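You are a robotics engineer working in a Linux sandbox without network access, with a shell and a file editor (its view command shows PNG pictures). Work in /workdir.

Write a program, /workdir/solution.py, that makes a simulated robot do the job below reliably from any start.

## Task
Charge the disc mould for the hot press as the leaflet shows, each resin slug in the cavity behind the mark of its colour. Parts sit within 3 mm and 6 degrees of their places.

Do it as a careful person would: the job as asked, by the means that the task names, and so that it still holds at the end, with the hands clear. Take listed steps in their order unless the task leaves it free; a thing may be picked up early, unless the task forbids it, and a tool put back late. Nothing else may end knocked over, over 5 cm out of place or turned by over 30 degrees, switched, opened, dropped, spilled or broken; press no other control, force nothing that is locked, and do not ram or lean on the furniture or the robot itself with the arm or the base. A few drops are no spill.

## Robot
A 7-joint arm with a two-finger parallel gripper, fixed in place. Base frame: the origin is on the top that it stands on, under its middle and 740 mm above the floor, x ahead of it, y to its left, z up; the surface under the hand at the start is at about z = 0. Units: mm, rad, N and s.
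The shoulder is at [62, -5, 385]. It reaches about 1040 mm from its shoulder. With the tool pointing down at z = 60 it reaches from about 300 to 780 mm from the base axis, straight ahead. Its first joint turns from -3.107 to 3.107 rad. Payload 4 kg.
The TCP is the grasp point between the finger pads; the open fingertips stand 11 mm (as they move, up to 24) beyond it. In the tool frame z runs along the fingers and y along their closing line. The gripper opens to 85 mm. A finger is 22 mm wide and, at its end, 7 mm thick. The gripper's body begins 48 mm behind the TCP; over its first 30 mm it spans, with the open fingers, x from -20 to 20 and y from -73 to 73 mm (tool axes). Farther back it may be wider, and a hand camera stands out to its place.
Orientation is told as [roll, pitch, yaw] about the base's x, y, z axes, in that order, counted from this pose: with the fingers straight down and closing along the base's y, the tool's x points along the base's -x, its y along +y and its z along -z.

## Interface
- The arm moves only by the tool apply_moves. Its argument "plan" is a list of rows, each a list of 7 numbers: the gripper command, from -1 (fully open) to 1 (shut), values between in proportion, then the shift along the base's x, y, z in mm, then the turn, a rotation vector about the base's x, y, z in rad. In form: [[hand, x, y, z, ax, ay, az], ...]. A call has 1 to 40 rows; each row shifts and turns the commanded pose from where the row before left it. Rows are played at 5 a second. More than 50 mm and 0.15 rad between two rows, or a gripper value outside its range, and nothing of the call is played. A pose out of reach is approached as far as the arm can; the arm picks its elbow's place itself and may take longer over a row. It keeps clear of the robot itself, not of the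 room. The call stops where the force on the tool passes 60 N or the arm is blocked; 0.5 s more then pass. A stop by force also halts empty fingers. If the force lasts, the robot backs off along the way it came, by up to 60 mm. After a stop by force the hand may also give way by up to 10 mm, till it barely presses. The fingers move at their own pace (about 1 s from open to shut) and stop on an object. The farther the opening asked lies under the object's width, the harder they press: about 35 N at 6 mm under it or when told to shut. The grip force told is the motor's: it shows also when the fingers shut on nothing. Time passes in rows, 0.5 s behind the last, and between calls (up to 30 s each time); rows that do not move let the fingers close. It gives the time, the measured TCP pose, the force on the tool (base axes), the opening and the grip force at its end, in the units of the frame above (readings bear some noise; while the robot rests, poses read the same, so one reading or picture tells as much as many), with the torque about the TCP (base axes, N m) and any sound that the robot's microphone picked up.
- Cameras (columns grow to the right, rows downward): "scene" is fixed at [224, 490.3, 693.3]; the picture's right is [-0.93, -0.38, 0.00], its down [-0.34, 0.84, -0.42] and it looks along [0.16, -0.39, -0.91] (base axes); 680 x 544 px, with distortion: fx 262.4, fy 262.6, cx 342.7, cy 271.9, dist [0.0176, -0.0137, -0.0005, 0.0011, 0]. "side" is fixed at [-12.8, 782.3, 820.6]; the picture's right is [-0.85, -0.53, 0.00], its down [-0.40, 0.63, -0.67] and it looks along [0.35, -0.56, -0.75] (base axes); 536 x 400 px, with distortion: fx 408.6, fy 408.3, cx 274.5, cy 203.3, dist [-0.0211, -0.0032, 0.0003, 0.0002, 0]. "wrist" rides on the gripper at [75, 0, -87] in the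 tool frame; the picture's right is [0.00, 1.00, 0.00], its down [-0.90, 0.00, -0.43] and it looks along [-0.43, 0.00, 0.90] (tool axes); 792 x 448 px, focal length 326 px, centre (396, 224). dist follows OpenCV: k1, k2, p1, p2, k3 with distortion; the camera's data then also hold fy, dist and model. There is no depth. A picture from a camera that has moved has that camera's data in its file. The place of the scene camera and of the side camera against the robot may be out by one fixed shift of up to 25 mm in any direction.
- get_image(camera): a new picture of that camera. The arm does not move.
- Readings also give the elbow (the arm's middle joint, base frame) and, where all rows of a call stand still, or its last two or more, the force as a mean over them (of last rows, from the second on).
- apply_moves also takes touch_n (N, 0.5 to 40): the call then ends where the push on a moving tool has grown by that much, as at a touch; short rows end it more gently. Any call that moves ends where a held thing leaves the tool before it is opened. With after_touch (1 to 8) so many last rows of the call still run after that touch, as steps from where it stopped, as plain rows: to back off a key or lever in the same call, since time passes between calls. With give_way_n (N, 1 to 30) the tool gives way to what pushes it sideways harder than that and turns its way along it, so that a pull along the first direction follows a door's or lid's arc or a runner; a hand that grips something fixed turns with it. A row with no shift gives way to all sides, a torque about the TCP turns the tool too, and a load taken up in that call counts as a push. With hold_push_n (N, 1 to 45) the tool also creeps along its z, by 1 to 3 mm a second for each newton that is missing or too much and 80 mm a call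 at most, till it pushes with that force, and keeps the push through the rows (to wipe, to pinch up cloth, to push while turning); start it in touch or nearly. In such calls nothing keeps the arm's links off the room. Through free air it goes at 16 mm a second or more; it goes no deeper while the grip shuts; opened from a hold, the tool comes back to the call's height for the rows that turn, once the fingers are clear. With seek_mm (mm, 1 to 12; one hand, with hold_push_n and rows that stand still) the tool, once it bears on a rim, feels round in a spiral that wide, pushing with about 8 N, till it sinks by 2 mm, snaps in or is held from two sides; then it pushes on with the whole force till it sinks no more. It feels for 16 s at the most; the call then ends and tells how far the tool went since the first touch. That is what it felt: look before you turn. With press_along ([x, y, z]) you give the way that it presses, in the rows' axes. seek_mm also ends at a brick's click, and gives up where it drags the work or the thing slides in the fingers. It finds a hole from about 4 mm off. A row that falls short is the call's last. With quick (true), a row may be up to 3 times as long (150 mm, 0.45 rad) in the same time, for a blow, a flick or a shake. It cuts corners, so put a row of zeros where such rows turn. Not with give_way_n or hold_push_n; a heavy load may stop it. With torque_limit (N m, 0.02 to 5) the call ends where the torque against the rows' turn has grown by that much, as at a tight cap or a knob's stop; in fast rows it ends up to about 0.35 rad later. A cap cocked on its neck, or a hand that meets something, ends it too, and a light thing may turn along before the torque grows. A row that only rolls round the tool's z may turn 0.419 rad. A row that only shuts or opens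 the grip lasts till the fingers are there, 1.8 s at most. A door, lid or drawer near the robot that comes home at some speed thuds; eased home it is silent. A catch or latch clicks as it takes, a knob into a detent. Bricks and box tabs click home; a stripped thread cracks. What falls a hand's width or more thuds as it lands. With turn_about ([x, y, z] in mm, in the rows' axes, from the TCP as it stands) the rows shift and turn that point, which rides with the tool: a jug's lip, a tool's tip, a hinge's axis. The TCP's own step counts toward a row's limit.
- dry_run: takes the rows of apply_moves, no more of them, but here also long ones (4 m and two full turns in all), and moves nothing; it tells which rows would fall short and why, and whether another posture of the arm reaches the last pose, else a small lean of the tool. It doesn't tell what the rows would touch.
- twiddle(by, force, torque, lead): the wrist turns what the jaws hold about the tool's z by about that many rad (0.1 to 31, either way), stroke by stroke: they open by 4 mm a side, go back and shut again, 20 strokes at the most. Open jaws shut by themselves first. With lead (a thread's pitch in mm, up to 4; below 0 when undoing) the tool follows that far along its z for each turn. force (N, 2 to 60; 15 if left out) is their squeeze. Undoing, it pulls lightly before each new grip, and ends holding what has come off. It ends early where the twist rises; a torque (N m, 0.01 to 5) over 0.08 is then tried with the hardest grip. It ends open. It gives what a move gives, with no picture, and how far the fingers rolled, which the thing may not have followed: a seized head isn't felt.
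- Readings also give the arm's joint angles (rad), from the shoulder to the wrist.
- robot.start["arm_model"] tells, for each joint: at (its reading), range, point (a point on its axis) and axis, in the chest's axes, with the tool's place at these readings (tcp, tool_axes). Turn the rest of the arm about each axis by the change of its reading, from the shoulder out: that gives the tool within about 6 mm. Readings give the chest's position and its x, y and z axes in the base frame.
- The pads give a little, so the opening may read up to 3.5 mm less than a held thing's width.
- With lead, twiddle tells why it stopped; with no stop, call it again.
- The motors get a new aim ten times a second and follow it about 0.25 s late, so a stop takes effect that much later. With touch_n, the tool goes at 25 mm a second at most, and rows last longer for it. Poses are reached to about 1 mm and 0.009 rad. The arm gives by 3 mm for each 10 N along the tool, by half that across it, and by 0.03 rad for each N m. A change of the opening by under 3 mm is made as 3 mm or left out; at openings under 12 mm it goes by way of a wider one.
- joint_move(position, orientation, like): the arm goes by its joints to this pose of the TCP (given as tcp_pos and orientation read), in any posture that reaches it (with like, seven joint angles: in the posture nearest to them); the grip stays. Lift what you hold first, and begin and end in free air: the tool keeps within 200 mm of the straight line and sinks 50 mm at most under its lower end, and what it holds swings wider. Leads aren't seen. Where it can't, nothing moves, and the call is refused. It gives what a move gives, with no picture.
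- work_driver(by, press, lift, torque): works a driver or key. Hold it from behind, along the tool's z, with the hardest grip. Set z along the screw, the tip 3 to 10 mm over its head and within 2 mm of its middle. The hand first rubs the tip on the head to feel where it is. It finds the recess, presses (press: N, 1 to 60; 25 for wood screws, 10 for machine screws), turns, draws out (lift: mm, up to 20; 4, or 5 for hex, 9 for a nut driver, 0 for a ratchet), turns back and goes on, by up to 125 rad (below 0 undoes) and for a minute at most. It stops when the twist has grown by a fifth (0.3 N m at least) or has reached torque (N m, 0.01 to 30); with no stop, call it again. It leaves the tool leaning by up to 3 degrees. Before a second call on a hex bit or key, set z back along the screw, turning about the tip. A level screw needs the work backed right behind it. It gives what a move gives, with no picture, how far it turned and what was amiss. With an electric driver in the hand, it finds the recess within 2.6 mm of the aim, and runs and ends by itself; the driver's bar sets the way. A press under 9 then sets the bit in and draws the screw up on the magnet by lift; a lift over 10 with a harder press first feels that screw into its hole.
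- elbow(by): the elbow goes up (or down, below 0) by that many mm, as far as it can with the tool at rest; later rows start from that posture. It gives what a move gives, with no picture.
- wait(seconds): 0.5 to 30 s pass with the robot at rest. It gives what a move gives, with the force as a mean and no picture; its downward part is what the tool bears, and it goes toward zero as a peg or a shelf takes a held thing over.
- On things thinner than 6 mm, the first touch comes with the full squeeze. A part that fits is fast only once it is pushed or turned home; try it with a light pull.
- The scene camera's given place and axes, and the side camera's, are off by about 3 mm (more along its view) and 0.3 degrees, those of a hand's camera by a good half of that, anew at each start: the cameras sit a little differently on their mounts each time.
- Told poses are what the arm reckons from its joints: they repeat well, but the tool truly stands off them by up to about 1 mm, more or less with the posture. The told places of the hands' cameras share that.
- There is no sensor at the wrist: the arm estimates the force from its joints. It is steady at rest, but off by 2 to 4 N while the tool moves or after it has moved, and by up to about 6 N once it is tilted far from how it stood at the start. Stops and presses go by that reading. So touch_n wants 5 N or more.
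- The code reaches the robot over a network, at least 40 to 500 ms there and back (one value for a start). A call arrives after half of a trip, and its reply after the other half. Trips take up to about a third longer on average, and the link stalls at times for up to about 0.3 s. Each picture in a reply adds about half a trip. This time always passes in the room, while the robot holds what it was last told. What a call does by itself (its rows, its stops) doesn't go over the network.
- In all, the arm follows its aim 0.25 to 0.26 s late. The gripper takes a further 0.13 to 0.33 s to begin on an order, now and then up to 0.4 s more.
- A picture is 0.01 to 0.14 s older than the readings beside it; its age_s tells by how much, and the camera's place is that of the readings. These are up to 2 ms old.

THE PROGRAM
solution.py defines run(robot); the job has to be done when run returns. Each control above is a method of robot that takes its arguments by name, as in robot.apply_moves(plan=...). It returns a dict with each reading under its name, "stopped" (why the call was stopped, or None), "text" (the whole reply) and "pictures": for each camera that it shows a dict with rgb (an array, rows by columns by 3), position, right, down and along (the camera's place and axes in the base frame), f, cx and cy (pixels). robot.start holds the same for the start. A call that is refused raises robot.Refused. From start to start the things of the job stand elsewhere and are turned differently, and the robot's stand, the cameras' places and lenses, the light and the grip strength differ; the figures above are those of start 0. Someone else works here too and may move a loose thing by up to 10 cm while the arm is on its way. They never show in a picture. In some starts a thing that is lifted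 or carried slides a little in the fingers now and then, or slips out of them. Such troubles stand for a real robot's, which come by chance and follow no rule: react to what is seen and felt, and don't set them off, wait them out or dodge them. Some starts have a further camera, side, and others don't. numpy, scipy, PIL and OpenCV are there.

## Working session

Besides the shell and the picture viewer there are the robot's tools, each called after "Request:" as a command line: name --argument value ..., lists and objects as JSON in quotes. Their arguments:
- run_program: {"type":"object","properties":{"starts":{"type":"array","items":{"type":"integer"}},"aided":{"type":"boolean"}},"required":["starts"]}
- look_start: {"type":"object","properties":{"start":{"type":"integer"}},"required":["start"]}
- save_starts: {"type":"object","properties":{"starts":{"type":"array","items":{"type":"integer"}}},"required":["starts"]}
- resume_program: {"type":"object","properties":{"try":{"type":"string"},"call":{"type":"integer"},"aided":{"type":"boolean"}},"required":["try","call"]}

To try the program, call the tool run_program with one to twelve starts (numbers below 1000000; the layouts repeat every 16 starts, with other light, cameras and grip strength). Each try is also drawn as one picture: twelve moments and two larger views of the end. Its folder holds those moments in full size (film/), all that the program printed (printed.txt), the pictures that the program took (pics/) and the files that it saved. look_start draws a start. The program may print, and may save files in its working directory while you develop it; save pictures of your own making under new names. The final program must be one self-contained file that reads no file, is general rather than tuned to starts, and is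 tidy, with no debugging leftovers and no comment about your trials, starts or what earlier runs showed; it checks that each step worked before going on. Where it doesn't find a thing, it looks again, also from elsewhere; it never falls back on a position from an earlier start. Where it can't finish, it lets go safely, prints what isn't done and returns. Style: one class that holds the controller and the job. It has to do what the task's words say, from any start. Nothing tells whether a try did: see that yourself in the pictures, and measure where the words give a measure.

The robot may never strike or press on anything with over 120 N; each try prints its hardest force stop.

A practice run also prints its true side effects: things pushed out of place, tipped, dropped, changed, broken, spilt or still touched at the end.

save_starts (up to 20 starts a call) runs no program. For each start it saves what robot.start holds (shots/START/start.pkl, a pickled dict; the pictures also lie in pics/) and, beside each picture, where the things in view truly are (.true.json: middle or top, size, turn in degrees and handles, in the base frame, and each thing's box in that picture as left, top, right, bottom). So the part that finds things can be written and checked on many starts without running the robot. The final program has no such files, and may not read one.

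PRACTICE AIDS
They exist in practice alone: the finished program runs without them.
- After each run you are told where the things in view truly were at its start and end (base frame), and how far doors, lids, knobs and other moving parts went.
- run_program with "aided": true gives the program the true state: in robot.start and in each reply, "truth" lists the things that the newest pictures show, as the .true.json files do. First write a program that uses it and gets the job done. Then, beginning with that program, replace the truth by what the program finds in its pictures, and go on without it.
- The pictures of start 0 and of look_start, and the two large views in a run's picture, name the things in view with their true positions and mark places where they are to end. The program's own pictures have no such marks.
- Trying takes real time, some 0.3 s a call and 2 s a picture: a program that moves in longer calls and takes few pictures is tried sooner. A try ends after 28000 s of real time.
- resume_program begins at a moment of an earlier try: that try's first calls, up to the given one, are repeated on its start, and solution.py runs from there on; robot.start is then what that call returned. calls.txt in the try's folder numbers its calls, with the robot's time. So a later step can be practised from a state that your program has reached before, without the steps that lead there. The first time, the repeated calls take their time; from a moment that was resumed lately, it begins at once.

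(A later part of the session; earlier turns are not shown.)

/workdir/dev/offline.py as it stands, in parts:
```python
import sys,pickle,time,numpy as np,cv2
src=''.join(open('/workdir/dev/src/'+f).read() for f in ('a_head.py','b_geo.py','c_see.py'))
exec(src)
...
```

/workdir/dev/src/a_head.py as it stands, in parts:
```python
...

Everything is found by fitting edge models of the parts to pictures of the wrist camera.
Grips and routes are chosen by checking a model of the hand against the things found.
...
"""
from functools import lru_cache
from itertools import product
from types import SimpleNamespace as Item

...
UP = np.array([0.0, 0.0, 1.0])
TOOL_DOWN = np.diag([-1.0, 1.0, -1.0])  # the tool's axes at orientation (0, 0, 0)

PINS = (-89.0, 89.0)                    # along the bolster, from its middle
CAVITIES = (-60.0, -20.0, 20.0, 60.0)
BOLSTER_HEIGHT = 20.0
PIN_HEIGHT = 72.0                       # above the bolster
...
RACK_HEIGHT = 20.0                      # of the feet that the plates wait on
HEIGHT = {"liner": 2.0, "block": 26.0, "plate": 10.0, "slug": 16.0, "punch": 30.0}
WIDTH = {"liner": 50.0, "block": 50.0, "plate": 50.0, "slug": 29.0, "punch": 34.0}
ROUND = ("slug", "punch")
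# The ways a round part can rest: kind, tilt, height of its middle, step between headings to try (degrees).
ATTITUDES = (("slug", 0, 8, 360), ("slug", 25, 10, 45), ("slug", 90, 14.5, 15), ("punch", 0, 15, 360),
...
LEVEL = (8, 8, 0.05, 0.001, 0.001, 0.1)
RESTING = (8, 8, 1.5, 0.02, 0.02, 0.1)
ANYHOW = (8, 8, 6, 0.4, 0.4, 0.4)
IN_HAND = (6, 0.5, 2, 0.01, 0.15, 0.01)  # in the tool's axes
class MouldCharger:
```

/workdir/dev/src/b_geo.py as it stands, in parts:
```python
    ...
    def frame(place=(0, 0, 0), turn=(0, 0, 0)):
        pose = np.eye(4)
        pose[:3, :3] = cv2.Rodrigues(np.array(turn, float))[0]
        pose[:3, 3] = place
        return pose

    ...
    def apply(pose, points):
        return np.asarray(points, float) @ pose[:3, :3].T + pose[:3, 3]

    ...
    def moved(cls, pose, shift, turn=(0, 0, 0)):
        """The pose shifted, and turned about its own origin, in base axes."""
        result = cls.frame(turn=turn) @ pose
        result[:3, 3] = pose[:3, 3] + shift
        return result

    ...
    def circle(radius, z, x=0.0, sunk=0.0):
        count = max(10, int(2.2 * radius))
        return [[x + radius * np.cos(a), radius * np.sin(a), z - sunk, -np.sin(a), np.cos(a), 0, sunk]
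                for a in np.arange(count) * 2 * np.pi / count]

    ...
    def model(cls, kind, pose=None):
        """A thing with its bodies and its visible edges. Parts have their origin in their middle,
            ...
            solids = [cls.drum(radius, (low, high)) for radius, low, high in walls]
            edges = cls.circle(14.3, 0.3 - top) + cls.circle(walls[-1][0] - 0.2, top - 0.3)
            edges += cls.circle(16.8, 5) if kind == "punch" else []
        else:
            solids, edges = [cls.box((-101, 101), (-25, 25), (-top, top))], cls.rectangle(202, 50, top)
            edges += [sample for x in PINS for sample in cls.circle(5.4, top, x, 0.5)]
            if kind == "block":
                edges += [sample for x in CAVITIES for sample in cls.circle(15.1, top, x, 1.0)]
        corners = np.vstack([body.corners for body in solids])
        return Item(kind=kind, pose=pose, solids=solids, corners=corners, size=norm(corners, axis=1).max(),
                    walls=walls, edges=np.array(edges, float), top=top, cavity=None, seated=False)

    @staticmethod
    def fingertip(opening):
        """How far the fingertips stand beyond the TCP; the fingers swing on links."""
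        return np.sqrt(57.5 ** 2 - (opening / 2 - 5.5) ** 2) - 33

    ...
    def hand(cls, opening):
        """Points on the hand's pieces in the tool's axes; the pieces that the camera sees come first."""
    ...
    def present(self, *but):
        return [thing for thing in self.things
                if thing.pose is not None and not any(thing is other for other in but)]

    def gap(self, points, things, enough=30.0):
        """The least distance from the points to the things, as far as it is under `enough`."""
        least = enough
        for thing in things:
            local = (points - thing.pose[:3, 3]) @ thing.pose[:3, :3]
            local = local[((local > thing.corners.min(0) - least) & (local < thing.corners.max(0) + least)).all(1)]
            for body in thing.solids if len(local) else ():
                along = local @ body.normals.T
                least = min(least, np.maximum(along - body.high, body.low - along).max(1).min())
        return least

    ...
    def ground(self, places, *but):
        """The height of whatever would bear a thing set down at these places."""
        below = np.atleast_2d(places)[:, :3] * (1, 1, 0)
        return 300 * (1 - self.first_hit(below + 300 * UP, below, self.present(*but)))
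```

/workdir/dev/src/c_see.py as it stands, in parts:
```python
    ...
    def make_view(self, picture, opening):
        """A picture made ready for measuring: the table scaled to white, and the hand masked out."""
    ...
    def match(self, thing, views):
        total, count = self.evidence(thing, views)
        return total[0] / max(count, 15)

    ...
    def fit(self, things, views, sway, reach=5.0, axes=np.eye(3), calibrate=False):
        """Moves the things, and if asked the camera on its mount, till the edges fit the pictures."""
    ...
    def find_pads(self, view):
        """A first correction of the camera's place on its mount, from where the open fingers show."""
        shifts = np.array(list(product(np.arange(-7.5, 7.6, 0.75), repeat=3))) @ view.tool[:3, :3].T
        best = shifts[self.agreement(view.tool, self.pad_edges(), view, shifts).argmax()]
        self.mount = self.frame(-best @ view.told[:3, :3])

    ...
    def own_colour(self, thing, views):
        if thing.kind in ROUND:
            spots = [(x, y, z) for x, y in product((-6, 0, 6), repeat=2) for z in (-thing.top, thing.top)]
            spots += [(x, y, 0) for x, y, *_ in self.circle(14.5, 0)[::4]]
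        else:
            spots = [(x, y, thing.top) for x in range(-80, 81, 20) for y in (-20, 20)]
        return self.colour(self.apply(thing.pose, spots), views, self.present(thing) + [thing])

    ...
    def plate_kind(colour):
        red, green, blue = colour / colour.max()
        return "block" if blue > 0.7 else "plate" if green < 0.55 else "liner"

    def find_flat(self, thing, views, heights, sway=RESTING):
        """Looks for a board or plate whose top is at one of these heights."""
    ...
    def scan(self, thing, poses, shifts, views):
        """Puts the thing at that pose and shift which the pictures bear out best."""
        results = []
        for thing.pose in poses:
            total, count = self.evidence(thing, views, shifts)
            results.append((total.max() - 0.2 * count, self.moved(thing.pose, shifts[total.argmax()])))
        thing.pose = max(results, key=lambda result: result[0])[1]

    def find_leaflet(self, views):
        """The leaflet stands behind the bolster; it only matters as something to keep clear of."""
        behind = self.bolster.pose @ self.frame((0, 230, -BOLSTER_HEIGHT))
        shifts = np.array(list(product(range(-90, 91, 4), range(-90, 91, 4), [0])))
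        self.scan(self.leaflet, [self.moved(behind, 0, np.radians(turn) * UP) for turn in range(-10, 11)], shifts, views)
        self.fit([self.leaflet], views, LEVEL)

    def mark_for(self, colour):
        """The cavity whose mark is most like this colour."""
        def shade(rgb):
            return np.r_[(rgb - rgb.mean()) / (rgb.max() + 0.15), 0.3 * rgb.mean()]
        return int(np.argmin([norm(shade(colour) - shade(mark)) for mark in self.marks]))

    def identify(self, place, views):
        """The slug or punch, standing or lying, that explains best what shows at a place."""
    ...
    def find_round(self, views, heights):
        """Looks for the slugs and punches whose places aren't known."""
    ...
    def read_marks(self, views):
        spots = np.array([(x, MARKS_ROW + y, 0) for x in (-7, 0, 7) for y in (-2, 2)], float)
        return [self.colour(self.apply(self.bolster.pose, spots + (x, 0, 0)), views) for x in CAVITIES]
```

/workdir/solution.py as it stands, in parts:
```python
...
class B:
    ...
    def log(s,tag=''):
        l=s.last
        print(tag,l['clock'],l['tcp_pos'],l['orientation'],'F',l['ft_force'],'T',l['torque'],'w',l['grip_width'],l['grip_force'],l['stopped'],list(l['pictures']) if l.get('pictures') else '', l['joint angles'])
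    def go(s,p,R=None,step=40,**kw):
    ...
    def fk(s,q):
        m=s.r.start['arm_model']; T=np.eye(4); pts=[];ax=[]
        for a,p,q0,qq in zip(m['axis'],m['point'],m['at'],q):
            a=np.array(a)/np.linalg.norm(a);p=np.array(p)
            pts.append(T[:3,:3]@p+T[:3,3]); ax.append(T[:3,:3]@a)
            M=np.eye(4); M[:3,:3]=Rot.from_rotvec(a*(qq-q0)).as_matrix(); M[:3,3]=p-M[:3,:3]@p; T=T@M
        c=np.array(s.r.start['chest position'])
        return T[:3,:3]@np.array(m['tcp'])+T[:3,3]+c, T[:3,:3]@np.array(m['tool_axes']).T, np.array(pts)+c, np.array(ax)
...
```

```bash
cd /workdir/dev/src; python - <<'E'
p='a_head.py'; s=open(p).read()
s=s.replace("from functools import lru_cache\nfrom itertools import product\n","import heapq\nfrom functools import lru_cache\nfrom itertools import count as counter, product\n")
s=s.replace('''PINS = (''','''CAMERA_OUTWARD = np.diag([1.0, -1.0, -1.0])
UPPER_ARM, FOREARM, HAND_LENGTH = 421.0, 314.0, 309.5
WRIST_RANGE = (258.0, 712.0)            # distances from the shoulder at which the elbow works well
HOVER = 85.0                            # height from which a part or its seat is approached
# Poses from which the wrist camera sees the whole top: TCP, heading, outward tilt.
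SURVEY = (((400, 150, 340), 180, 0), ((400, -150, 310), 180, 0), ((330, -130, 310), -90, 0),
          ((330, 150, 310), -90, 0), ((330, 400, 310), -90, 0), ((330, 580, 290), -90, 17),
          ((420, 500, 310), 180, 0), ((300, 420, 310), 90, 0))

PINS = (''')
s=s.replace('''ROUND = ("slug", "punch")
''','''SEAT = {"liner": 0.0, "block": 2.0, "plate": 48.0, "slug": 2.0, "punch": 18.0}  # undersides, above the bolster
NAME = {"liner": "brass liner", "block": "cavity block", "plate": "pressure plate", "slug": "slug", "punch": "punch"}
ROUND = ("slug", "punch")
''')
s+='''    def __init__(self, robot):
        self.robot = robot
        self.held = self.grasp = None   # the part in the fingers, and its pose in the tool's axes
        self.command = -1.0             # what the fingers were last told
        self.mount = np.eye(4)          # how the wrist camera truly sits against its told pose
        self.take(robot.start)
        self.aim = self.tool            # the pose that the rows so far add up to
        first_joint = robot.start["arm_model"]["point"][0]
        self.shoulder = np.add(robot.start["chest position"], (first_joint[0], first_joint[1], 0))
        self.bolster, self.tray, self.rack, self.leaflet = map(self.model, ("bolster", "tray", "rack", "leaflet"))
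        self.parts = [self.model(kind) for kind in ["liner", "block"] + ["slug"] * 4 + ["punch"] * 4 + ["plate"]]
        self.block = self.parts[1]
        for index, part in enumerate(self.parts[2:-1]):
            part.cavity = index % 4
        self.things = [self.model("stand", np.eye(4)), self.bolster, self.tray, self.rack, self.leaflet] + self.parts
        self.marks = []

'''
open(p,'w').write(s)
p='b_geo.py'; s=open(p).read()
s=s.replace("        least = enough\n","        least = min(enough, points[:, 2].min())\n").replace("The least distance from the points to the things,","The least distance from the points to the things and the table,")
s=s.replace('''        corners = np.vstack([body.corners for body in solids])
        return Item(kind=kind, pose=pose, solids=solids, corners=corners, size=norm(corners, axis=1).max(),
                    walls=walls, edges=np.array(edges, float), top=top, cavity=None, seated=False)
''','''        corners = np.vstack([body.corners for body in solids])
        skin = corners if walls else np.array(list(product(np.linspace(-101, 101, 26), range(-25, 26, 10), (-top, top))))
        return Item(kind=kind, pose=pose, solids=solids, corners=corners, size=norm(corners, axis=1).max(), skin=skin,
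                    walls=walls, edges=np.array(edges, float), top=top, cavity=None, seated=False)
''')
open(p,'w').write(s)
E
cat > d_move.py <<'E'
    # ------------------------------------------------------------------ moving

    def take(self, reply):
        """Takes over the readings of a reply."""
        self.reply = reply
        self.tool = self.frame(reply["tcp_pos"])
        self.tool[:3, :3] = Rotation.from_euler("xyz", reply["orientation"]).as_matrix() @ TOOL_DOWN
        if self.held:
            self.held.pose = self.tool @ self.grasp

    def rows(self, poses, step, turn):
        rows, start = [], self.aim
        for pose in poses:
            change = self.change(start, pose)
            count = int(max(norm(change[:3]) / step, norm(change[3:]) / turn)) + 1
            rows += [[self.command, *(change / count).tolist()]] * count
            start = pose
        return rows

    def move(self, poses, step=30.0, **options):
        """Goes straight from pose to pose; tells whether it got to the last one."""
        rows = self.rows(poses, step, 0.12)
        for first in range(0, len(rows), 40):
            self.take(self.robot.apply_moves(plan=rows[first:first + 40], **options))
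            if self.reply["stopped"]:
                self.aim = self.tool
                self.note("stopped", self.reply["stopped"], self.reply["tcp_pos"], self.reply["ft_force"])
                return False
        miss = self.change(poses[-1], self.tool)
        arrived = norm(miss[:3]) < 8 and norm(miss[3:]) < 0.05
        self.aim = poses[-1] if arrived else self.tool
        if not arrived: self.note("missed", miss, self.reply["joint angles"])
        return arrived

    def rise(self, height, **options):
        return self.move([self.moved(self.aim, height * UP)], 15, **options)

    def open_to(self, opening):
        self.command = float(np.clip(1 - opening / 42.5, -1, 1))
        self.take(self.robot.apply_moves(plan=[[self.command, 0, 0, 0, 0, 0, 0]] * 2))

    def settle(self):
        self.take(self.robot.wait(seconds=0.5))

    def look(self):
        self.settle()
        return self.make_view(self.robot.get_image(camera="wrist")["pictures"]["wrist"], self.reply["grip_width"])

    def posture(self, pose):
        """A tool pose as the arm feels it: the wrist's bearing and radius, the TCP's height,
        the tool's lean (sideways, outward), and its roll away from camera-outward."""
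        wrist = pose[:3, 3] - HAND_LENGTH * pose[:3, 2] - self.shoulder
        bearing = np.arctan2(wrist[1], wrist[0])
        axes = self.frame(turn=-bearing * UP)[:3, :3] @ pose[:3, :3] @ CAMERA_OUTWARD
        lean = np.array([-axes[1, 2], axes[0, 2]])
        lean *= np.arctan2(norm(lean), axes[2, 2]) / (norm(lean) + 1e-12)
        roll = np.arctan2(axes[1, 0] - axes[0, 1], axes[0, 0] + axes[1, 1])
        return np.array([bearing, norm(wrist[:2]), pose[2, 3], *lean, roll])

    def pose_at(self, posture):
        bearing, radius, height, side, outward, roll = posture
        pose = self.frame(turn=bearing * UP) @ self.frame((radius, 0, 0), (side, outward, 0)) @ self.frame(turn=roll * UP)
        pose[:3, :3] = pose[:3, :3] @ CAMERA_OUTWARD
        pose[:2, 3] += self.shoulder[:2] + HAND_LENGTH * pose[:2, 2]
        pose[2, 3] = height
        return pose

    def joints(self, pose):
        """Roughly the joint angles that reach a pose with the elbow up; None out of reach."""
        bearing, radius = self.posture(pose)[:2]
        rise = pose[2, 3] - HAND_LENGTH * pose[2, 2] - self.shoulder[2]
        span = np.hypot(radius, rise)
        if not WRIST_RANGE[0] - 8 < span < WRIST_RANGE[1] + 8:
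            return None
        shoulder = np.arctan2(radius, rise) - np.arccos((UPPER_ARM ** 2 + span ** 2 - FOREARM ** 2) / (2 * UPPER_ARM * span))
        elbow = np.arccos((span ** 2 - UPPER_ARM ** 2 - FOREARM ** 2) / (2 * UPPER_ARM * FOREARM))
        forearm = self.frame(turn=bearing * UP) @ self.frame(turn=(0, shoulder + elbow - np.pi, 0))
        axes = forearm[:3, :3].T @ pose[:3, :3] @ CAMERA_OUTWARD
        swivel = np.arctan(axes[1, 2] / (axes[0, 2] + 1e-9))
        bend = np.arctan2(axes[0, 2] * np.cos(swivel) + axes[1, 2] * np.sin(swivel), axes[2, 2])
        twist = np.arctan2(axes[1, 0] - axes[0, 1], axes[0, 0] + axes[1, 1])
        return np.array([bearing, shoulder, 0, elbow, swivel, bend, twist - swivel])

    def strain(self, pose):
        """How awkward a pose is for the arm; infinite where it can't be held."""
        _, radius, _, side, outward, roll = self.posture(pose)
        lean = np.hypot(side, outward)
        span = np.hypot(radius, pose[2, 3] - HAND_LENGTH * pose[2, 2] - self.shoulder[2])
        if lean > 1.0 or abs(roll) > 2.6 or not WRIST_RANGE[0] < span < WRIST_RANGE[1]:
            return np.inf
        joints = self.joints(pose)
        if abs(joints[5]) > 1.9:
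            return np.inf
        cramp = max(0, WRIST_RANGE[0] + 20 - span, span + 25 - WRIST_RANGE[1])
        return 0.3 * roll ** 2 + 2 * lean + cramp / 12 + 2 * max(0, abs(joints[6]) - 2.4) * min(1, 4 * abs(joints[5]))

    def clearance(self, pose, opening, things, load=None):
        """The room that the hand, and the points that it carries, have at a pose."""
        points = np.vstack(self.hand(round(opening)) + ([] if load is None else [load]))
        return self.gap(self.apply(pose, points), things)

    def route(self, start, end, opening, part=None, grasp=None, margin=12.0):
        """Poses that swing the tool round the arm's axis from start to end, as low as is safe."""
        things, load = self.present(part), part and self.apply(grasp, part.skin)
        margin = min([margin] + [self.clearance(pose, opening, things, load) - 1 for pose in (start, end)])
        first, last = self.posture(start), self.posture(end)
        for height, radius in ((0, 999), (150, 999), (200, 999), (200, 450), (270, 450), (370, 400)):
            lifted = [np.r_[ends[:2], max(ends[2], min(height, 200)), ends[3:]] for ends in (first, last)]
            inner = [np.r_[ends[0], min(ends[1], radius), max(ends[2], height), ends[3:]] for ends in lifted]
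            corners, path = [first, lifted[0], inner[0], inner[1], lifted[1], last], []
            for a, b in zip(corners, corners[1:]):
                count = int(np.ceil(norm((b - a) * (max(a[1], b[1]), 1, 1, 300, 300, 220)) / 25 - 1e-6))
                path += [self.pose_at(a + (b - a) * (i + 1) / count) for i in range(count)]
            if all(self.joints(pose) is not None and self.clearance(pose, opening, things, load) > margin for pose in path):
                return path or [end]
        return None

    def feasible(self, legs):
        """Asks the robot whether it could follow these legs from where it stands."""
        stride = sum(map(len, legs)) // (36 - len(legs)) + 1
        poses = [pose for leg in legs for pose in leg[::-stride][::-1]]
        try:
            text = self.robot.dry_run(plan=self.rows(poses, 4000, 7))["text"]
        except self.robot.Refused as why:
            self.note("dry refused", why)
            return False
        if "short" in text: self.note("dry", text[:260])
        return "short" not in text

    def swing(self, pose):
        """Goes by the joints to a pose, ending with the elbow up."""
        joints = self.joints(pose)
        if joints is None:
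            return False
        try:
            self.take(self.robot.joint_move(
                position=pose[:3, 3].tolist(), like=np.clip(joints, -3, 3).tolist(),
                orientation=Rotation.from_matrix(pose[:3, :3] @ TOOL_DOWN).as_euler("xyz").tolist()))
        except self.robot.Refused as why:
            self.note("swing refused", why)
            return False
        self.aim = self.tool if self.reply["stopped"] else pose
        self.note("swing", joints, self.reply["joint angles"], self.reply["stopped"])
        return not self.reply["stopped"]

    def unwind(self):
        """Puts the elbow back up and the wrist straight where they have wandered off."""
        joints, wanted = np.array(self.reply["joint angles"]), self.joints(self.aim)
        if wanted is not None and (abs(joints[2]) > 0.45 or abs(joints[4] - wanted[4]) > 1.5):
            self.note("unwind", joints)
            self.swing(self.aim)

    def travel(self, end):
        path = self.route(self.aim, end, self.reply["grip_width"], self.held, self.grasp)
        if path is None: self.note("no route")
        return path is not None and self.move(path[1::2] + [end] if len(path) % 2 else path[1::2], 30 if self.held else 45)

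    def viewpoint(self, place, aside, distance):
        """A tool pose from which the camera sees a place from one side, or None."""
        bearing = np.arctan2(*(place - self.shoulder)[1::-1])
        for extra, lean in product((0, 50, 110), (0, 0.15, -0.15, 0.3, -0.3, 0.45, -0.45, 0.6)):
            axes = self.frame(turn=bearing * UP)[:3, :3] @ self.frame(turn=(0, lean, 0))[:3, :3] @ CAMERA_OUTWARD
            pose = self.frame(place + axes @ (0, aside, -distance - extra))
            pose[:3, :3] = axes
            if self.strain(pose) < 2.2 and self.clearance(pose, 85, self.present()) > 25:
                return pose
        return None

    def inspect(self, place, distance=130.0):
        """Close pictures of a place from two sides."""
        poses = [self.viewpoint(place, aside, distance) for aside in (-55, 55)]
        poses = sorted((pose for pose in poses if pose is not None), key=lambda pose: norm(pose[:3, 3] - self.aim[:3, 3]))
        views = []
        for pose in poses:
            if self.travel(pose):
                self.unwind()
                views.append(self.look())
        return views

    def survey(self, height=0.0):
        """Pictures of the whole top, taken from above everything that stands on it."""
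        poses = [self.frame(np.add(place, height * UP), np.radians(heading) * UP) @ self.frame(turn=(0, np.radians(tilt), 0))
                 for place, heading, tilt in SURVEY]
        for pose in poses:
            pose[:3, :3] = pose[:3, :3] @ TOOL_DOWN
        self.command = -1.0
        if self.leaflet.pose is None:
            self.rise(max(0, 370 - self.aim[2, 3]))
            self.swing(poses[0])
            self.find_pads(self.look())
        else:
            self.travel(poses[0])
            self.unwind()
        views = []
        for pose in poses:
            self.move([pose], 45)
            views.append(self.look())
        return views

E
cat > e_plan.py <<'E'
    # ------------------------------------------------------------------ choosing grips

    def seat(self, part):
        """Where a part belongs in the mould."""
        if part.kind in ROUND:
            height = SEAT[part.kind] - SEAT["block"] - self.block.top + part.top
            return self.block.pose @ self.frame((CAVITIES[part.cavity], 0, height))
        return self.bolster.pose @ self.frame((0, 0, SEAT[part.kind] + part.top))

    def grips(self, part, final):
        """The ways to hold a part across its y axis: (cost, the tool's pose in the part's axes)."""
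        def grip(anchor, tilt, depth):
            pose = self.frame(anchor, (0, tilt, 0))
            pose[:3, :3] = pose[:3, :3] @ TOOL_DOWN
            return pose @ self.frame((depth - self.fingertip(WIDTH[part.kind])) * UP)

        if part.kind in ROUND:
            for tilt in np.radians(np.arange(-24, 25, 8) if final else np.arange(-140, 141, 10)):
                if part.kind == "punch":
                    yield 4 * abs(tilt), grip((0, 0, 10), tilt, 8)
                else:
                    yield 6 * abs(tilt), grip((0, 0, 4), tilt, max(5.5 - 10 * abs(np.sin(tilt)), 1 if final else 4))
            return
        offsets, per_mm, dips = {"liner": ((30, 50, 62, 75), 0.05, (10, 6.5, 2)), "block": ((15, 30), 0.15, (20, 13)),
                                 "plate": ((15, 30, 45), 0.12, (16, 8))}[part.kind]
        for offset, tilt, (rank, dip) in product((0, *offsets, *np.negative(offsets)),
                                                 np.radians(np.arange(-40, 41, 8)), enumerate(dips)):
            depth = (dip - 11 * abs(np.sin(tilt))) / np.cos(tilt)
            if dip > 13 * abs(np.sin(tilt)):
                yield per_mm * abs(offset) + 2 * abs(tilt) + 4 * rank, grip((offset, 0, part.top), tilt, depth)

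    def spins(self, part, pose):
        """The poses that a part at this pose can't be told from, the first with a level y axis."""
        if part.kind not in ROUND:
            return [pose, pose @ self.frame(turn=np.pi * UP)]
        level = np.arctan2(pose[2, 1], pose[2, 0])
        return [pose @ self.frame(turn=(level + turn) * UP) for turn in np.radians(np.arange(0, 360, 15))]

    @staticmethod
    def retreat(pose):
        """The steepest way up that keeps the fingers beside what lies between them."""
        way = UP - pose[2, 1] * pose[:3, 1]
        return way / norm(way)

    def cheapest(self, poses, rate):
        """The three best of these tool poses, by the arm's strain and by what `rate` adds to it."""
        rated = []
        for strain, index in sorted((self.strain(pose), index) for index, pose in enumerate(poses)):
            if strain == np.inf or len(rated) == 3 and strain > rated[-1][0]:
                break
            cost, pose = rate(poses[index])
            if cost < np.inf:
                rated = sorted(rated + [(strain + cost, pose)], key=lambda entry: entry[0])[:3]
        return rated

    def shaft(self, pose, way, openings, things, least):
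        """The cost of coming straight down to a pose: infinite with less room than `least`."""
        room = self.clearance(pose, openings[0], things)
        for height in (0, 12, 28, 50, HOVER):
            higher = self.moved(pose, height * way)
            if room < least or self.strain(higher) == np.inf:
                return np.inf
            room = min(room, self.clearance(higher, openings[1], things))
        return 0.5 * max(0, 7 - room) if room >= least else np.inf

    def rate_pick(self, part, pose):
        if abs(pose[2, 1]) > 0.55:
            return np.inf, pose
        width = WIDTH[part.kind]
        least = -0.5 if part.kind == "liner" and pose[2, 3] < 36 else 1.5
        return 4 * abs(pose[2, 1]) + self.shaft(pose, self.retreat(pose), (width, width + 16), self.present(part), least), pose

    def letting_go(self, part, pose, final):
        """How far above a pose the hand has to let go for want of room; None if that is too high."""
        others, height = self.present(part), 0.0
        most = {"liner": 24.0, "slug": 22.5}.get(part.kind, 0.0) if final else 2.0
        while height <= most:
            room = self.clearance(self.moved(pose, height * UP), WIDTH[part.kind], others)
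            if room > 0.95:
                return height
            height += max(0.5, 1 - room)
        return None

    def rate_place(self, part, pose, final):
        height = self.letting_go(part, pose, final) if abs(pose[2, 1]) < 0.2 else None
        if height is None:
            return np.inf, pose
        width, low = WIDTH[part.kind], self.moved(pose, height * UP)
        loose = [thing for thing in self.present(part) if thing is not self.block or part.kind != "slug"]
        return 0.1 * height + self.shaft(low, UP, (width, width + 9), loose, 0.9), pose

    def above(self, part, pose, final):
        """The pose high over a place from which a held part is taken down to it."""
        return self.moved(pose, (PIN_HEIGHT + 22 - SEAT[part.kind] if final and part.kind not in ROUND else HOVER) * UP)

    def plan(self, part, goals, final):
        """The easiest grip with which the arm can take a part from where it is to one of the goals."""
        order = counter()
        queue = [(cost, next(order), grip, None, None) for cost, grip in self.grips(part, final)]
        heapq.heapify(queue)
        starts, ends = self.spins(part, part.pose), [spin for goal in goals for spin in self.spins(part, goal)]
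        opening, asked = WIDTH[part.kind], 0
        while queue and asked < 25:
            cost, _, grip, pick, place = heapq.heappop(queue)
            if pick is None:
                picks = self.cheapest([start @ grip for start in starts], lambda pose: self.rate_pick(part, pose))
                places = picks and self.cheapest([end @ grip for end in ends], lambda pose: self.rate_place(part, pose, final))
                for (first, pick), (second, place) in product(picks, places):
                    heapq.heappush(queue, (cost + first + second, next(order), grip, pick, place))
                continue
            asked += 1
            hover, lifted = self.moved(pick, HOVER * self.retreat(pick)), self.moved(pick, HOVER * UP)
            over = self.above(part, place, final)
            low = self.moved(place, self.letting_go(part, place, final) * UP)
            legs = [self.route(self.aim, hover, opening + 16), [pick], [lifted],
                    self.route(lifted, over, opening, part, inv(grip)), [low], [over]]
            if all(legs) and self.feasible(legs):
                self.note("plan", part.kind, final, cost, grip, self.posture(pick), self.posture(place))
                return Item(grip=grip, pick=pick, goal=place @ inv(grip), final=final)
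        return None

    def rests(self, part, upright):
        """Free places near the charge board where a round part can be put down for a better grip."""
        board = self.bolster if self.tray.pose is None else self.tray
        others = [thing for thing in self.present(part) if thing is not self.tray]
        ring, spots = np.array(self.circle(30, 0))[::6, :3], []
        for spot in self.apply(board.pose, list(product(range(-160, 161, 40), range(-240, 241, 40), [0]))):
            heights = self.ground(np.vstack([ring + spot, spot]), part)
            spot[2] = heights.max()
            if 390 < norm((spot - self.shoulder)[:2]) < 540 and np.ptp(heights) < 1 and spot[2] < 12:
                room = min(self.gap(spot[None] + (0, 0, 200), [thing], 200) * 0 + self.gap(spot[None] + 12 * UP, [thing], 200, False)
                           for thing in others)
                if room > 50 and norm(spot - part.pose[:3, 3]) > 50:
                    spots.append((-min(room, 130), len(spots), spot))
        spots = [spot for _, _, spot in sorted(spots)[:10:2]]
        if upright:
            return [self.frame(spot + part.top * UP) for spot in spots]
        tilt, height = (83, 16) if part.kind == "punch" else (90, 14.5)
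        return [self.frame(spot + height * UP, heading * UP) @ self.frame(turn=(0, np.radians(tilt), 0))
                for spot in spots[:3] for heading in np.arange(8) * np.pi / 4]

E
python - <<'E'
p='/workdir/dev/src/e_plan.py'; s=open(p).read()
s=s.replace('''                room = min(self.gap(spot[None] + (0, 0, 200), [thing], 200) * 0 + self.gap(spot[None] + 12 * UP, [thing], 200, False)
                           for thing in others)
''','''                room = self.gap(spot[None] + 12 * UP, others, 130)
''').replace("-min(room, 130)","-room")
open(p,'w').write(s)
p='/workdir/dev/src/b_geo.py'; s=open(p).read()
s=s.replace("        least = min(enough, points[:, 2].min())\n","        least = enough\n").replace("The least distance from the points to the things and the table,","The least distance from the points to the things,")
open(p,'w').write(s)
p='/workdir/dev/src/d_move.py'; s=open(p).read()
s=s.replace('''        points = np.vstack(self.hand(round(opening)) + ([] if load is None else [load]))
        return self.gap(self.apply(pose, points), things)
''','''        points = self.apply(pose, np.vstack(self.hand(round(opening)) + ([] if load is None else [load])))
        return self.gap(points, things, min(30, points[:, 2].min()))
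''')
open(p,'w').write(s)
E
cat > f_job.py <<'E'
    # ------------------------------------------------------------------ the job

    def find_all(self):
        """Finds the mould, the parts and what stands about, and calibrates the camera on them."""
        flats = [(part, RACK_HEIGHT + HEIGHT[part.kind]) for part in (self.block, self.parts[-1], self.parts[0])]
        flats += [(self.bolster, BOLSTER_HEIGHT), (self.tray, 8), (self.rack, 8)]
        for height in (0, 40, 80):
            views = self.survey(height)
            for thing, top in flats:
                if thing.pose is None:
                    self.find_flat(thing, views, [top], LEVEL)
                    self.fit([known for known, _ in flats if known.pose is not None], views, LEVEL, calibrate=True)
            if self.bolster.pose is not None:
                self.find_leaflet(views)
                self.marks = self.read_marks(views)
                if all(mark is not None for mark in self.marks):
                    self.search(views, (16, 24, 32, 40))
                    return
        raise RuntimeError("the bolster and its marks were not found")

    def search(self, views, heights=(16, 24, 32, 40, 50, 62, 76)):
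        """Looks in these pictures for the parts whose places aren't known."""
        for part in self.parts:
            if part.pose is None and part.kind not in ROUND:
                self.find_flat(part, views, HEIGHT[part.kind] + np.array([0, 10, 20, 32, 48]), ANYHOW)
        if any(part.pose is None and part.kind in ROUND for part in self.parts):
            self.find_round(views, heights)

    def confirm(self, part, views):
        """Brings a loose part's pose up to date, or forgets it if the part isn't there."""
        self.fit([part], views, ANYHOW if part.kind in ROUND else RESTING, 4)
        colour = self.own_colour(part, views)
        self.note("confirm", part, self.match(part, views), colour)
        if self.match(part, views) < 0.4 or colour is None or not self.looks_like(part, colour):
            part.pose = None
        return part.pose is not None

    def looks_like(self, part, colour):
        if part.kind not in ROUND:
            return self.plate_kind(colour) == part.kind
        steel = colour.min() > 0.7 * colour.max() and colour.mean() > 0.42
        return steel if part.kind == "punch" else not steel and self.mark_for(colour) == part.cavity

    def is_seated(self, part, views):
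        """Whether the pictures show the part in its place in the mould."""
        seat = part.pose = self.seat(part)
        if part.kind == "slug":
            spots = self.apply(seat, list(product((-3, 0, 3), (-3, 0, 3), [part.top])))
            colour = self.colour(spots, views, self.present(part, self.block, self.parts[0]))
            self.note("seated?", part, colour)
            return colour is not None and self.looks_like(part, colour)
        self.fit([part], views, (3, 3, 3, 0.05, 0.05, 0.03), 3)
        error, colour = self.change(seat, part.pose), self.own_colour(part, views)
        self.note("seated?", part, error, self.match(part, views), colour)
        return (self.match(part, views) > 0.45 and norm(error[:3]) < 2.5 and norm(error[3:5]) < 0.05
                and colour is not None and self.looks_like(part, colour))

    def locate(self, part, place):
        """Looks closely round a place where the part should be, and everywhere if it isn't there."""
        views = [] if place is None else self.inspect(place)
        if views:
            near_mould = norm((place - self.bolster.pose[:3, 3])[:2]) < 130
            if near_mould and part.lifted:
                self.fit([self.bolster], views, RESTING, 4)
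                if self.block.seated:
                    self.fit([self.block], views, RESTING, 3)
                part.seated = self.is_seated(part, views)
                if part.seated:
                    return
                part.pose = None
            for other in self.parts:
                if other.pose is not None and not other.seated and norm((other.pose[:3, 3] - place)[:2]) < 110:
                    if other is part and part.kind in ROUND:
                        at, part.pose = part.pose[:3, 3], None
                        found = self.identify(at, views)
                        if found and found.kind == part.kind and found.cavity in (None, part.cavity):
                            part.pose = found.pose
                    else:
                        self.confirm(other, views)
            self.search(views)
        if part.pose is None:
            self.note("not near", part)
            self.search(self.survey())

    def holding(self):
        """Whether the part is still between the fingers."""
        if self.held and abs(self.reply["grip_width"] - WIDTH[self.held.kind] + 1.5) > 5:
            self.note("lost", self.held, self.reply["grip_width"])
            self.held = None
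        return self.held is not None

    def pick(self, part, plan):
        """Takes a part up, following it by sight till the fingers are nearly round it."""
        pick, way = plan.pick, self.retreat(plan.pick)
        self.command = 1 - (WIDTH[part.kind] + 16) / 42.5
        if not self.travel(self.moved(pick, HOVER * way)):
            return False
        views, planned = [], part.pose
        for height in (HOVER, 36):
            self.move([self.moved(pick, height * way)], 20)
            views.append(self.look())
            if self.match(part, views[-1:]) < 0.15 or not self.confirm(part, views):
                part.pose = None
                self.rise(HOVER - height)
                return False
            if part.kind in ROUND:
                turn = np.cross(planned[:3, 2], part.pose[:3, 2])
                pick = self.moved(plan.pick, part.pose[:3, 3] - planned[:3, 3] + np.cross(turn, plan.pick[:3, 3] - planned[:3, 3]) * 0)
            else:
                pick = part.pose @ inv(planned) @ plan.pick
        arrived = self.move([self.moved(pick, 30 * way)]) and self.move([pick], 5, touch_n=10)
        if arrived or norm(self.tool[:3, 3] - pick[:3, 3]) < 2.5:
            self.open_to(0)
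            self.note("gripped", self.reply["grip_width"], self.reply["grip_force"], self.change(pick, self.tool), self.reply["ft_force"])
            self.held, self.grasp = part, inv(self.tool) @ part.pose
            part.lifted = True
            if self.holding():
                self.rise(HOVER)
                self.note("lifted", self.reply["grip_width"], self.reply["ft_force"], self.reply["torque"], self.change(self.aim, self.tool))
                return self.holding()
            self.open_to(WIDTH[part.kind] + 16)
        self.move([self.moved(self.aim, HOVER * way)], 15)
        return False

    def measure_grasp(self, view):
        """Finds how the held part lies in the fingers, where it may have slid or swung."""
        part, axes = self.held, self.tool[:3, :3]
        before = part.pose
        self.fit([part], [view], IN_HAND, 4, axes)
        if self.match(part, [view]) < 0.55:
            pads = self.tool @ self.frame((self.fingertip(WIDTH[part.kind]) - 6) * UP)
            swings = [pads @ self.frame(turn=(0, swing, 0)) @ inv(pads) @ before for swing in np.arange(-0.5, 0.51, 0.05)]
            shifts = np.array(list(product(np.arange(-15, 15.1, 1.5), [0], np.arange(-6, 10.1, 1.5)))) @ axes.T
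            self.scan(part, swings, shifts, [view])
            self.fit([part], [view], IN_HAND, 2, axes)
        self.note("in hand", part, (self.change(before, part.pose).reshape(2, 3) @ axes).ravel(), self.match(part, [view]))
        self.grasp = inv(self.tool) @ part.pose

    def tool_for(self, goal):
        """The tool pose that puts the held part at a goal; a round part may spin as it likes."""
        if self.held.kind in ROUND:
            spin = inv(goal) @ self.held.pose
            goal = goal @ self.frame(turn=np.arctan2(spin[1, 0] - spin[0, 1], spin[0, 0] + spin[1, 1]) * UP)
        elif goal[:3, 0] @ self.held.pose[:3, 0] < 0:
            goal = goal @ self.frame(turn=np.pi * UP)
        return goal @ inv(self.grasp)

    def release(self):
        part, self.held = self.held, None
        self.open_to(WIDTH[part.kind] + 9)
        self.move([self.moved(self.aim, 20 * UP)], 8)
        self.rise(HOVER - 20)

    def insert(self, part):
        """Lines the held part up with the pins or its cavity by sight, and lowers it by feel."""
        target = self.block if part.kind in ROUND else self.bolster
        mouth = (SEAT["block"] + HEIGHT["block"] if part.kind in ROUND else PIN_HEIGHT) - SEAT[part.kind]
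        view = self.look()
        self.measure_grasp(view)
        for attempt in range(4):
            for _ in range(3):
                self.move([self.moved(self.tool_for(self.seat(part)), (mouth + 9) * UP)], 15)
                view = self.look()
                if not self.holding():
                    return
                self.measure_grasp(view)
                before = target.pose
                self.fit([target], [view], (1.5, 1.5, 0.7, 0.003, 0.003, 0.01), 3)
                wanted = self.moved(self.tool_for(self.seat(part)), (mouth + 9) * UP)
                error = self.change(self.tool, wanted)
                self.note("align", error, "target", self.change(before, target.pose), self.match(target, [view]), self.reply["ft_force"], self.reply["joint angles"])
                if norm(error[:2]) < 0.8 and norm(error[3:]) < 0.015:
                    break
            seated = self.tool_for(self.seat(part))
            height = self.letting_go(part, seated, True)
            if height is None:
                break
            self.move([self.moved(seated, (mouth + 5) * UP)])
            self.move([self.moved(seated, (height or -4) * UP)], 3, touch_n=10)
            left = self.tool[2, 3] - seated[2, 3] - height
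            self.note("lowered", height, left, self.change(seated, self.tool), self.reply["ft_force"], self.reply["torque"])
            if not self.holding():
                return
            if left < 2.5:
                self.release()
                part.pose = self.seat(part)
                return
            self.move([self.moved(seated, (mouth + 9) * UP)], 8)
        raise RuntimeError("insertion failed")

    def set_down(self, part, goal):
        self.measure_grasp(self.look())
        if self.holding():
            pose = self.tool_for(goal)
            self.move([self.moved(pose, 14 * UP)], 20)
            self.move([self.moved(pose, -4 * UP)], 3, touch_n=6)
            if self.holding():
                self.release()

    def install(self, part):
        place = None if part.pose is None else part.pose[:3, 3]
        part.lifted = False
        for _ in range(14):
            self.locate(part, place)
            if part.seated:
                return
            if part.pose is None:
                place = None
                continue
            plan = self.plan(part, [self.seat(part)], True)
            for upright in (True, False) if part.kind in ROUND else ():
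                plan = plan or self.plan(part, self.rests(part, upright), False)
            if plan is None:
                break
            place = part.pose[:3, 3]
            if self.pick(part, plan):
                self.travel(self.above(part, plan.goal @ plan.grip, plan.final))
                if self.holding():
                    if plan.final:
                        self.insert(part)
                    else:
                        self.set_down(part, plan.goal)
                place = part.pose[:3, 3] * (1, 1, 0) + min(part.pose[2, 3], 60) * UP
        raise RuntimeError(f"the {NAME[part.kind]} could not be put in its place")

    def charge(self):
        try:
            self.find_all()
            for part in self.parts:
                self.install(part)
            print("The mould is charged.")
        except (RuntimeError, self.robot.Refused) as why:
            print(f"Stopped: {why}. Not done: " + ", ".join(NAME[part.kind] for part in self.parts if not part.seated))


def run(robot):
    MouldCharger(robot).charge()
E
cat > z_debug.py <<'E'


def _fmt(a):
    if isinstance(a, Item):
        if a.pose is None: return a.kind + ' LOST'
        R = a.pose[:3, :3]
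        return '%s%s@%s y%.1f t%.1f' % (a.kind, '' if a.cavity is None else a.cavity, _fmt(a.pose[:3, 3]), np.degrees(np.arctan2(R[1, 0], R[0, 0])), np.degrees(np.arccos(np.clip(R[2, 2], -1, 1))))
    if isinstance(a, np.ndarray) and a.shape == (4, 4):
        return 'T%s tilt %.0f' % (_fmt(a[:3, 3]), np.degrees(np.arctan2(-a[0, 2], -a[2, 2])))
    if isinstance(a, (np.ndarray, list, tuple)): return '[' + ' '.join(_fmt(x) for x in a) + ']'
    if isinstance(a, (float, np.floating)): return '%.3f' % a if abs(a) < 0.1 else '%.2f' % a if abs(a) < 10 else '%.1f' % a
    return str(a)
_LOG = []
def _note(self, *a):
    _LOG.append('%6.1f #%d ' % (self.reply.get('clock', 0), _N[0]) + ' '.join(_fmt(x) for x in a))
MouldCharger.note = _note
_N = [0]
class _Spy:
    def __init__(self, r): self._r = r; self.start = r.start; self.Refused = r.Refused
    def __getattr__(self, k):
        f = getattr(self._r, k)
        def g(**kw):
            _N[0] += 1
            r = f(**kw)
            if 'sound' in r or 'heard' in r.get('text', ''): _LOG.append('   sound #%d %s' % (_N[0], r.get('sound') or r['text'][-150:]))
            return r
        return g
def run(robot):
    import traceback, time
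    m = MouldCharger(_Spy(robot))
    try: m.charge()
    except Exception: _LOG.append(traceback.format_exc()); print(_LOG[-1][-300:])
    open('log.txt', 'w').write('\n'.join(_LOG) + '\n')
    print('clock', m.reply['clock'], 'calls', _N[0], 'cpu %.0f' % time.process_time())
E
cat > ../build.sh <<'E'
cd /workdir/dev/src; cat a_head.py b_geo.py c_see.py d_move.py e_plan.py f_job.py z_debug.py > /workdir/solution.py; python -m py_compile /workdir/solution.py
E
sh ../build.sh; cd /workdir; cat > /tmp/t.py <<'E'
import pickle,numpy as np
exec(open('/workdir/solution.py').read())
np.set_printoptions(suppress=True,precision=2,linewidth=200)
import sys; sys.path.insert(0,'/workdir/dev'); import base
class R: start=pickle.load(open('/workdir/shots/0/start.pkl','rb'))
m=MouldCharger(R); b=base.B(R); print(m.shoulder)
for u in [(0.3,400,100,0,0,0),(0.3,500,100,.3,0,.5),(-.5,300,50,-.4,.3,-1),(1,690,30,0,-.4,1)]:
    T=m.pose_at(u); j=m.joints(T); p,RR,_,_=b.fk(j); T2=np.eye(4);T2[:3,:3]=RR;T2[:3,3]=p
    print(m.posture(T),j,m.change(T,T2),m.strain(T))
E
python /tmp/t.py
```

```text
[ 60.   -0.1 384.7]
[  0.3 400.  100.   -0.    0.    0. ] [0.3  0.73 0.   2.02 0.   0.39 0.  ] [-0.43  1.39 -0.51  0.   -0.   -0.  ] 0.0
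[  0.3 500.  100.    0.3   0.    0.5] [ 0.3   0.87  0.    1.67 -0.5   0.66  0.91] [-0.27  1.4  -0.31  0.   -0.   -0.  ] 0.6749999999979696
[ -0.5 300.   50.   -0.4   0.3  -1. ] [-0.5   0.94  0.    2.33  1.15  0.43 -2.17] [ 0.13  1.23 -0.48 -0.   -0.   -0.  ] 1.2999999999979144
[  1.  690.   30.    0.   -0.4   1. ] [ 1.    1.38  0.    0.68 -0.    0.68  1.  ] [-1.15  0.8  -0.22  0.   -0.   -0.  ] 1.6420459511652226
```

Request:
run_program --starts '[32,33,46]'

```text
start 32: the program ran to its end; ended at 290 s after 223 calls; force stops 0; side effects: pm charge black is still touched; picture: runs/009_start32/film.png
truly, at the start (base frame, mm): mould bolster middle [330.0, 200.0, 46.0], turned -90.0 degrees; brass liner plate middle [220.0, -98.0, 21.0], turned -76.0 degrees; cavity block middle [304.0, -76.0, 33.0], turned -76.0 degrees; pressure plate middle [388.0, -54.0, 25.0], turned -76.0 degrees; yellow resin slug middle [309.0, 447.0, 16.0], turned -90.0 degrees; mould punch middle [394.0, 639.0, 16.0], turned -27.0 degrees; black resin slug middle [309.0, 579.0, 16.0], turned -90.0 degrees; mould punch middle [381.0, 513.0, 23.0], turned -90.0 degrees; green resin slug middle [309.0, 381.0, 16.0], turned -90.0 degrees; mould punch middle [381.0, 447.0, 23.0], turned -90.0 degrees; blue resin slug middle [322.0, 528.0, 16.0], turned 129.0 degrees; mould punch middle [381.0, 381.0, 23.0], turned -90.0 degrees; disc mould leaflet middle [563.0, 186.0, 133.0], turned -90.0 degrees; charge board middle [345.0, 480.0, 4.0], turned -90.0 degrees
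truly, at the end (base frame, mm): mould bolster middle [330.0, 200.0, 46.0], turned -90.0 degrees; brass liner plate middle [330.0, 200.0, 20.0], turned 90.0 degrees; cavity block middle [329.0, 200.0, 34.0], turned 90.0 degrees; pressure plate middle [388.0, -54.0, 25.0], turned -76.0 degrees; yellow resin slug middle [329.0, 260.0, 29.0], turned -53.0 degrees; mould punch middle [394.0, 639.0, 16.0], turned -27.0 degrees; black resin slug middle [328.0, 221.0, 68.0], turned -104.0 degrees; mould punch middle [381.0, 513.0, 23.0], turned -90.0 degrees; green resin slug middle [309.0, 381.0, 16.0], turned -90.0 degrees; mould punch middle [381.0, 447.0, 23.0], turned -90.0 degrees; blue resin slug middle [322.0, 528.0, 16.0], turned 129.0 degrees; mould punch middle [381.0, 381.0, 23.0], turned -90.0 degrees; disc mould leaflet middle [563.0, 186.0, 133.0], turned -90.0 degrees; charge board middle [345.0, 480.0, 4.0], turned -90.0 degrees; plate board middle [304.0, -76.0, 10.0], turned -76.0 degrees
Stopped: insertion failed. Not done: slug, slug, slug, punch, punch, punch, punch, pressure plate
clock 289.7 calls 223 cpu 32

start 33: the program ran to its end; ended at 424 s after 344 calls; force stops 0; side effects: none; picture: runs/009_start33/film.png
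truly, at the start (base frame, mm): mould bolster middle [280.0, 200.0, 46.0], turned -90.0 degrees; brass liner plate middle [185.0, -68.0, 21.0], turned -98.0 degrees; cavity block middle [271.0, -80.0, 33.0], turned -98.0 degrees; pressure plate middle [357.0, -92.0, 25.0], turned -98.0 degrees; yellow resin slug middle [259.0, 447.0, 16.0], turned -90.0 degrees; mould punch middle [359.0, 629.0, 16.0], turned -4.0 degrees; black resin slug middle [267.0, 609.0, 16.0], turned -112.0 degrees; mould punch middle [331.0, 513.0, 23.0], turned -90.0 degrees; green resin slug middle [259.0, 381.0, 16.0], turned -90.0 degrees; mould punch middle [331.0, 447.0, 23.0], turned -90.0 degrees; blue resin slug middle [259.0, 513.0, 16.0], turned -90.0 degrees; mould punch middle [480.0, 501.0, 15.0], turned 23.0 degrees; charge board middle [295.0, 480.0, 4.0], turned -90.0 degrees
truly, at the end (base frame, mm): mould bolster middle [280.0, 200.0, 46.0], turned -90.0 degrees; brass liner plate middle [280.0, 200.0, 20.0], turned -90.0 degrees; cavity block middle [279.0, 200.0, 34.0], turned 90.0 degrees; pressure plate middle [357.0, -92.0, 25.0], turned -98.0 degrees; yellow resin slug middle [280.0, 260.0, 29.0], turned -59.0 degrees; mould punch middle [359.0, 629.0, 16.0], turned -4.0 degrees; black resin slug middle [280.0, 220.0, 29.0], turned -114.0 degrees; mould punch middle [279.0, 261.0, 52.0], turned -87.0 degrees; green resin slug middle [279.0, 181.0, 29.0], turned -81.0 degrees; mould punch middle [280.0, 221.0, 52.0], turned -92.0 degrees; blue resin slug middle [279.0, 140.0, 29.0], turned -53.0 degrees; mould punch middle [480.0, 501.0, 15.0], turned 23.0 degrees; charge board middle [295.0, 480.0, 4.0], turned -90.0 degrees; disc mould leaflet middle [530.0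, 231.0, 133.0], turned -91.0 degrees
Stopped: the punch could not be put in its place. Not done: punch, punch, pressure plate
clock 424.1 calls 344 cpu 38

start 46: the program ran to its end; ended at 310 s after 216 calls; force stops 0; side effects: pm charge green is still touched; picture: runs/009_start46/film.png
truly, at the start (base frame, mm): mould bolster middle [330.0, 200.0, 46.0], turned -90.0 degrees; brass liner plate middle [239.0, -119.0, 21.0], turned -95.0 degrees; cavity block middle [326.0, -126.0, 33.0], turned -95.0 degrees; pressure plate middle [413.0, -133.0, 25.0], turned -95.0 degrees; yellow resin slug middle [309.0, 447.0, 16.0], turned -90.0 degrees; mould punch middle [396.0, 598.0, 23.0], turned 166.0 degrees; black resin slug middle [312.0, 604.0, 16.0], turned -154.0 degrees; mould punch middle [381.0, 513.0, 23.0], turned -90.0 degrees; green resin slug middle [309.0, 381.0, 16.0], turned -90.0 degrees; mould punch middle [381.0, 447.0, 23.0], turned -90.0 degrees; blue resin slug middle [309.0, 513.0, 16.0], turned -90.0 degrees; mould punch middle [381.0, 381.0, 23.0], turned -90.0 degrees; charge board middle [345.0, 480.0, 4.0], turned -90.0 degrees
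truly, at the end (base frame, mm): mould bolster middle [330.0, 200.0, 46.0], turned -90.0 degrees; brass liner plate middle [329.0, 200.0, 20.0], turned 90.0 degrees; cavity block middle [330.0, 201.0, 34.0], turned 90.0 degrees; pressure plate middle [413.0, -133.0, 25.0], turned -95.0 degrees; yellow resin slug middle [330.0, 260.0, 29.0], turned -69.0 degrees; mould punch middle [396.0, 598.0, 23.0], turned 166.0 degrees; black resin slug middle [329.0, 220.0, 29.0], turned 176.0 degrees; mould punch middle [381.0, 513.0, 23.0], turned -90.0 degrees; green resin slug middle [331.0, 183.0, 64.0], turned -116.0 degrees; mould punch middle [381.0, 447.0, 23.0], turned -90.0 degrees; blue resin slug middle [309.0, 513.0, 16.0], turned -90.0 degrees; mould punch middle [381.0, 381.0, 23.0], turned -90.0 degrees; disc mould leaflet middle [577.0, 161.0, 133.0], turned -91.0 degrees; charge board middle [345.0, 480.0, 4.0], turned -90.0 degrees; plate board middle [326.0, -126.0, 10.0], turned -95.0 degrees
Stopped: insertion failed. Not done: slug, slug, punch, punch, punch, punch, pressure plate
clock 309.5 calls 216 cpu 37
```

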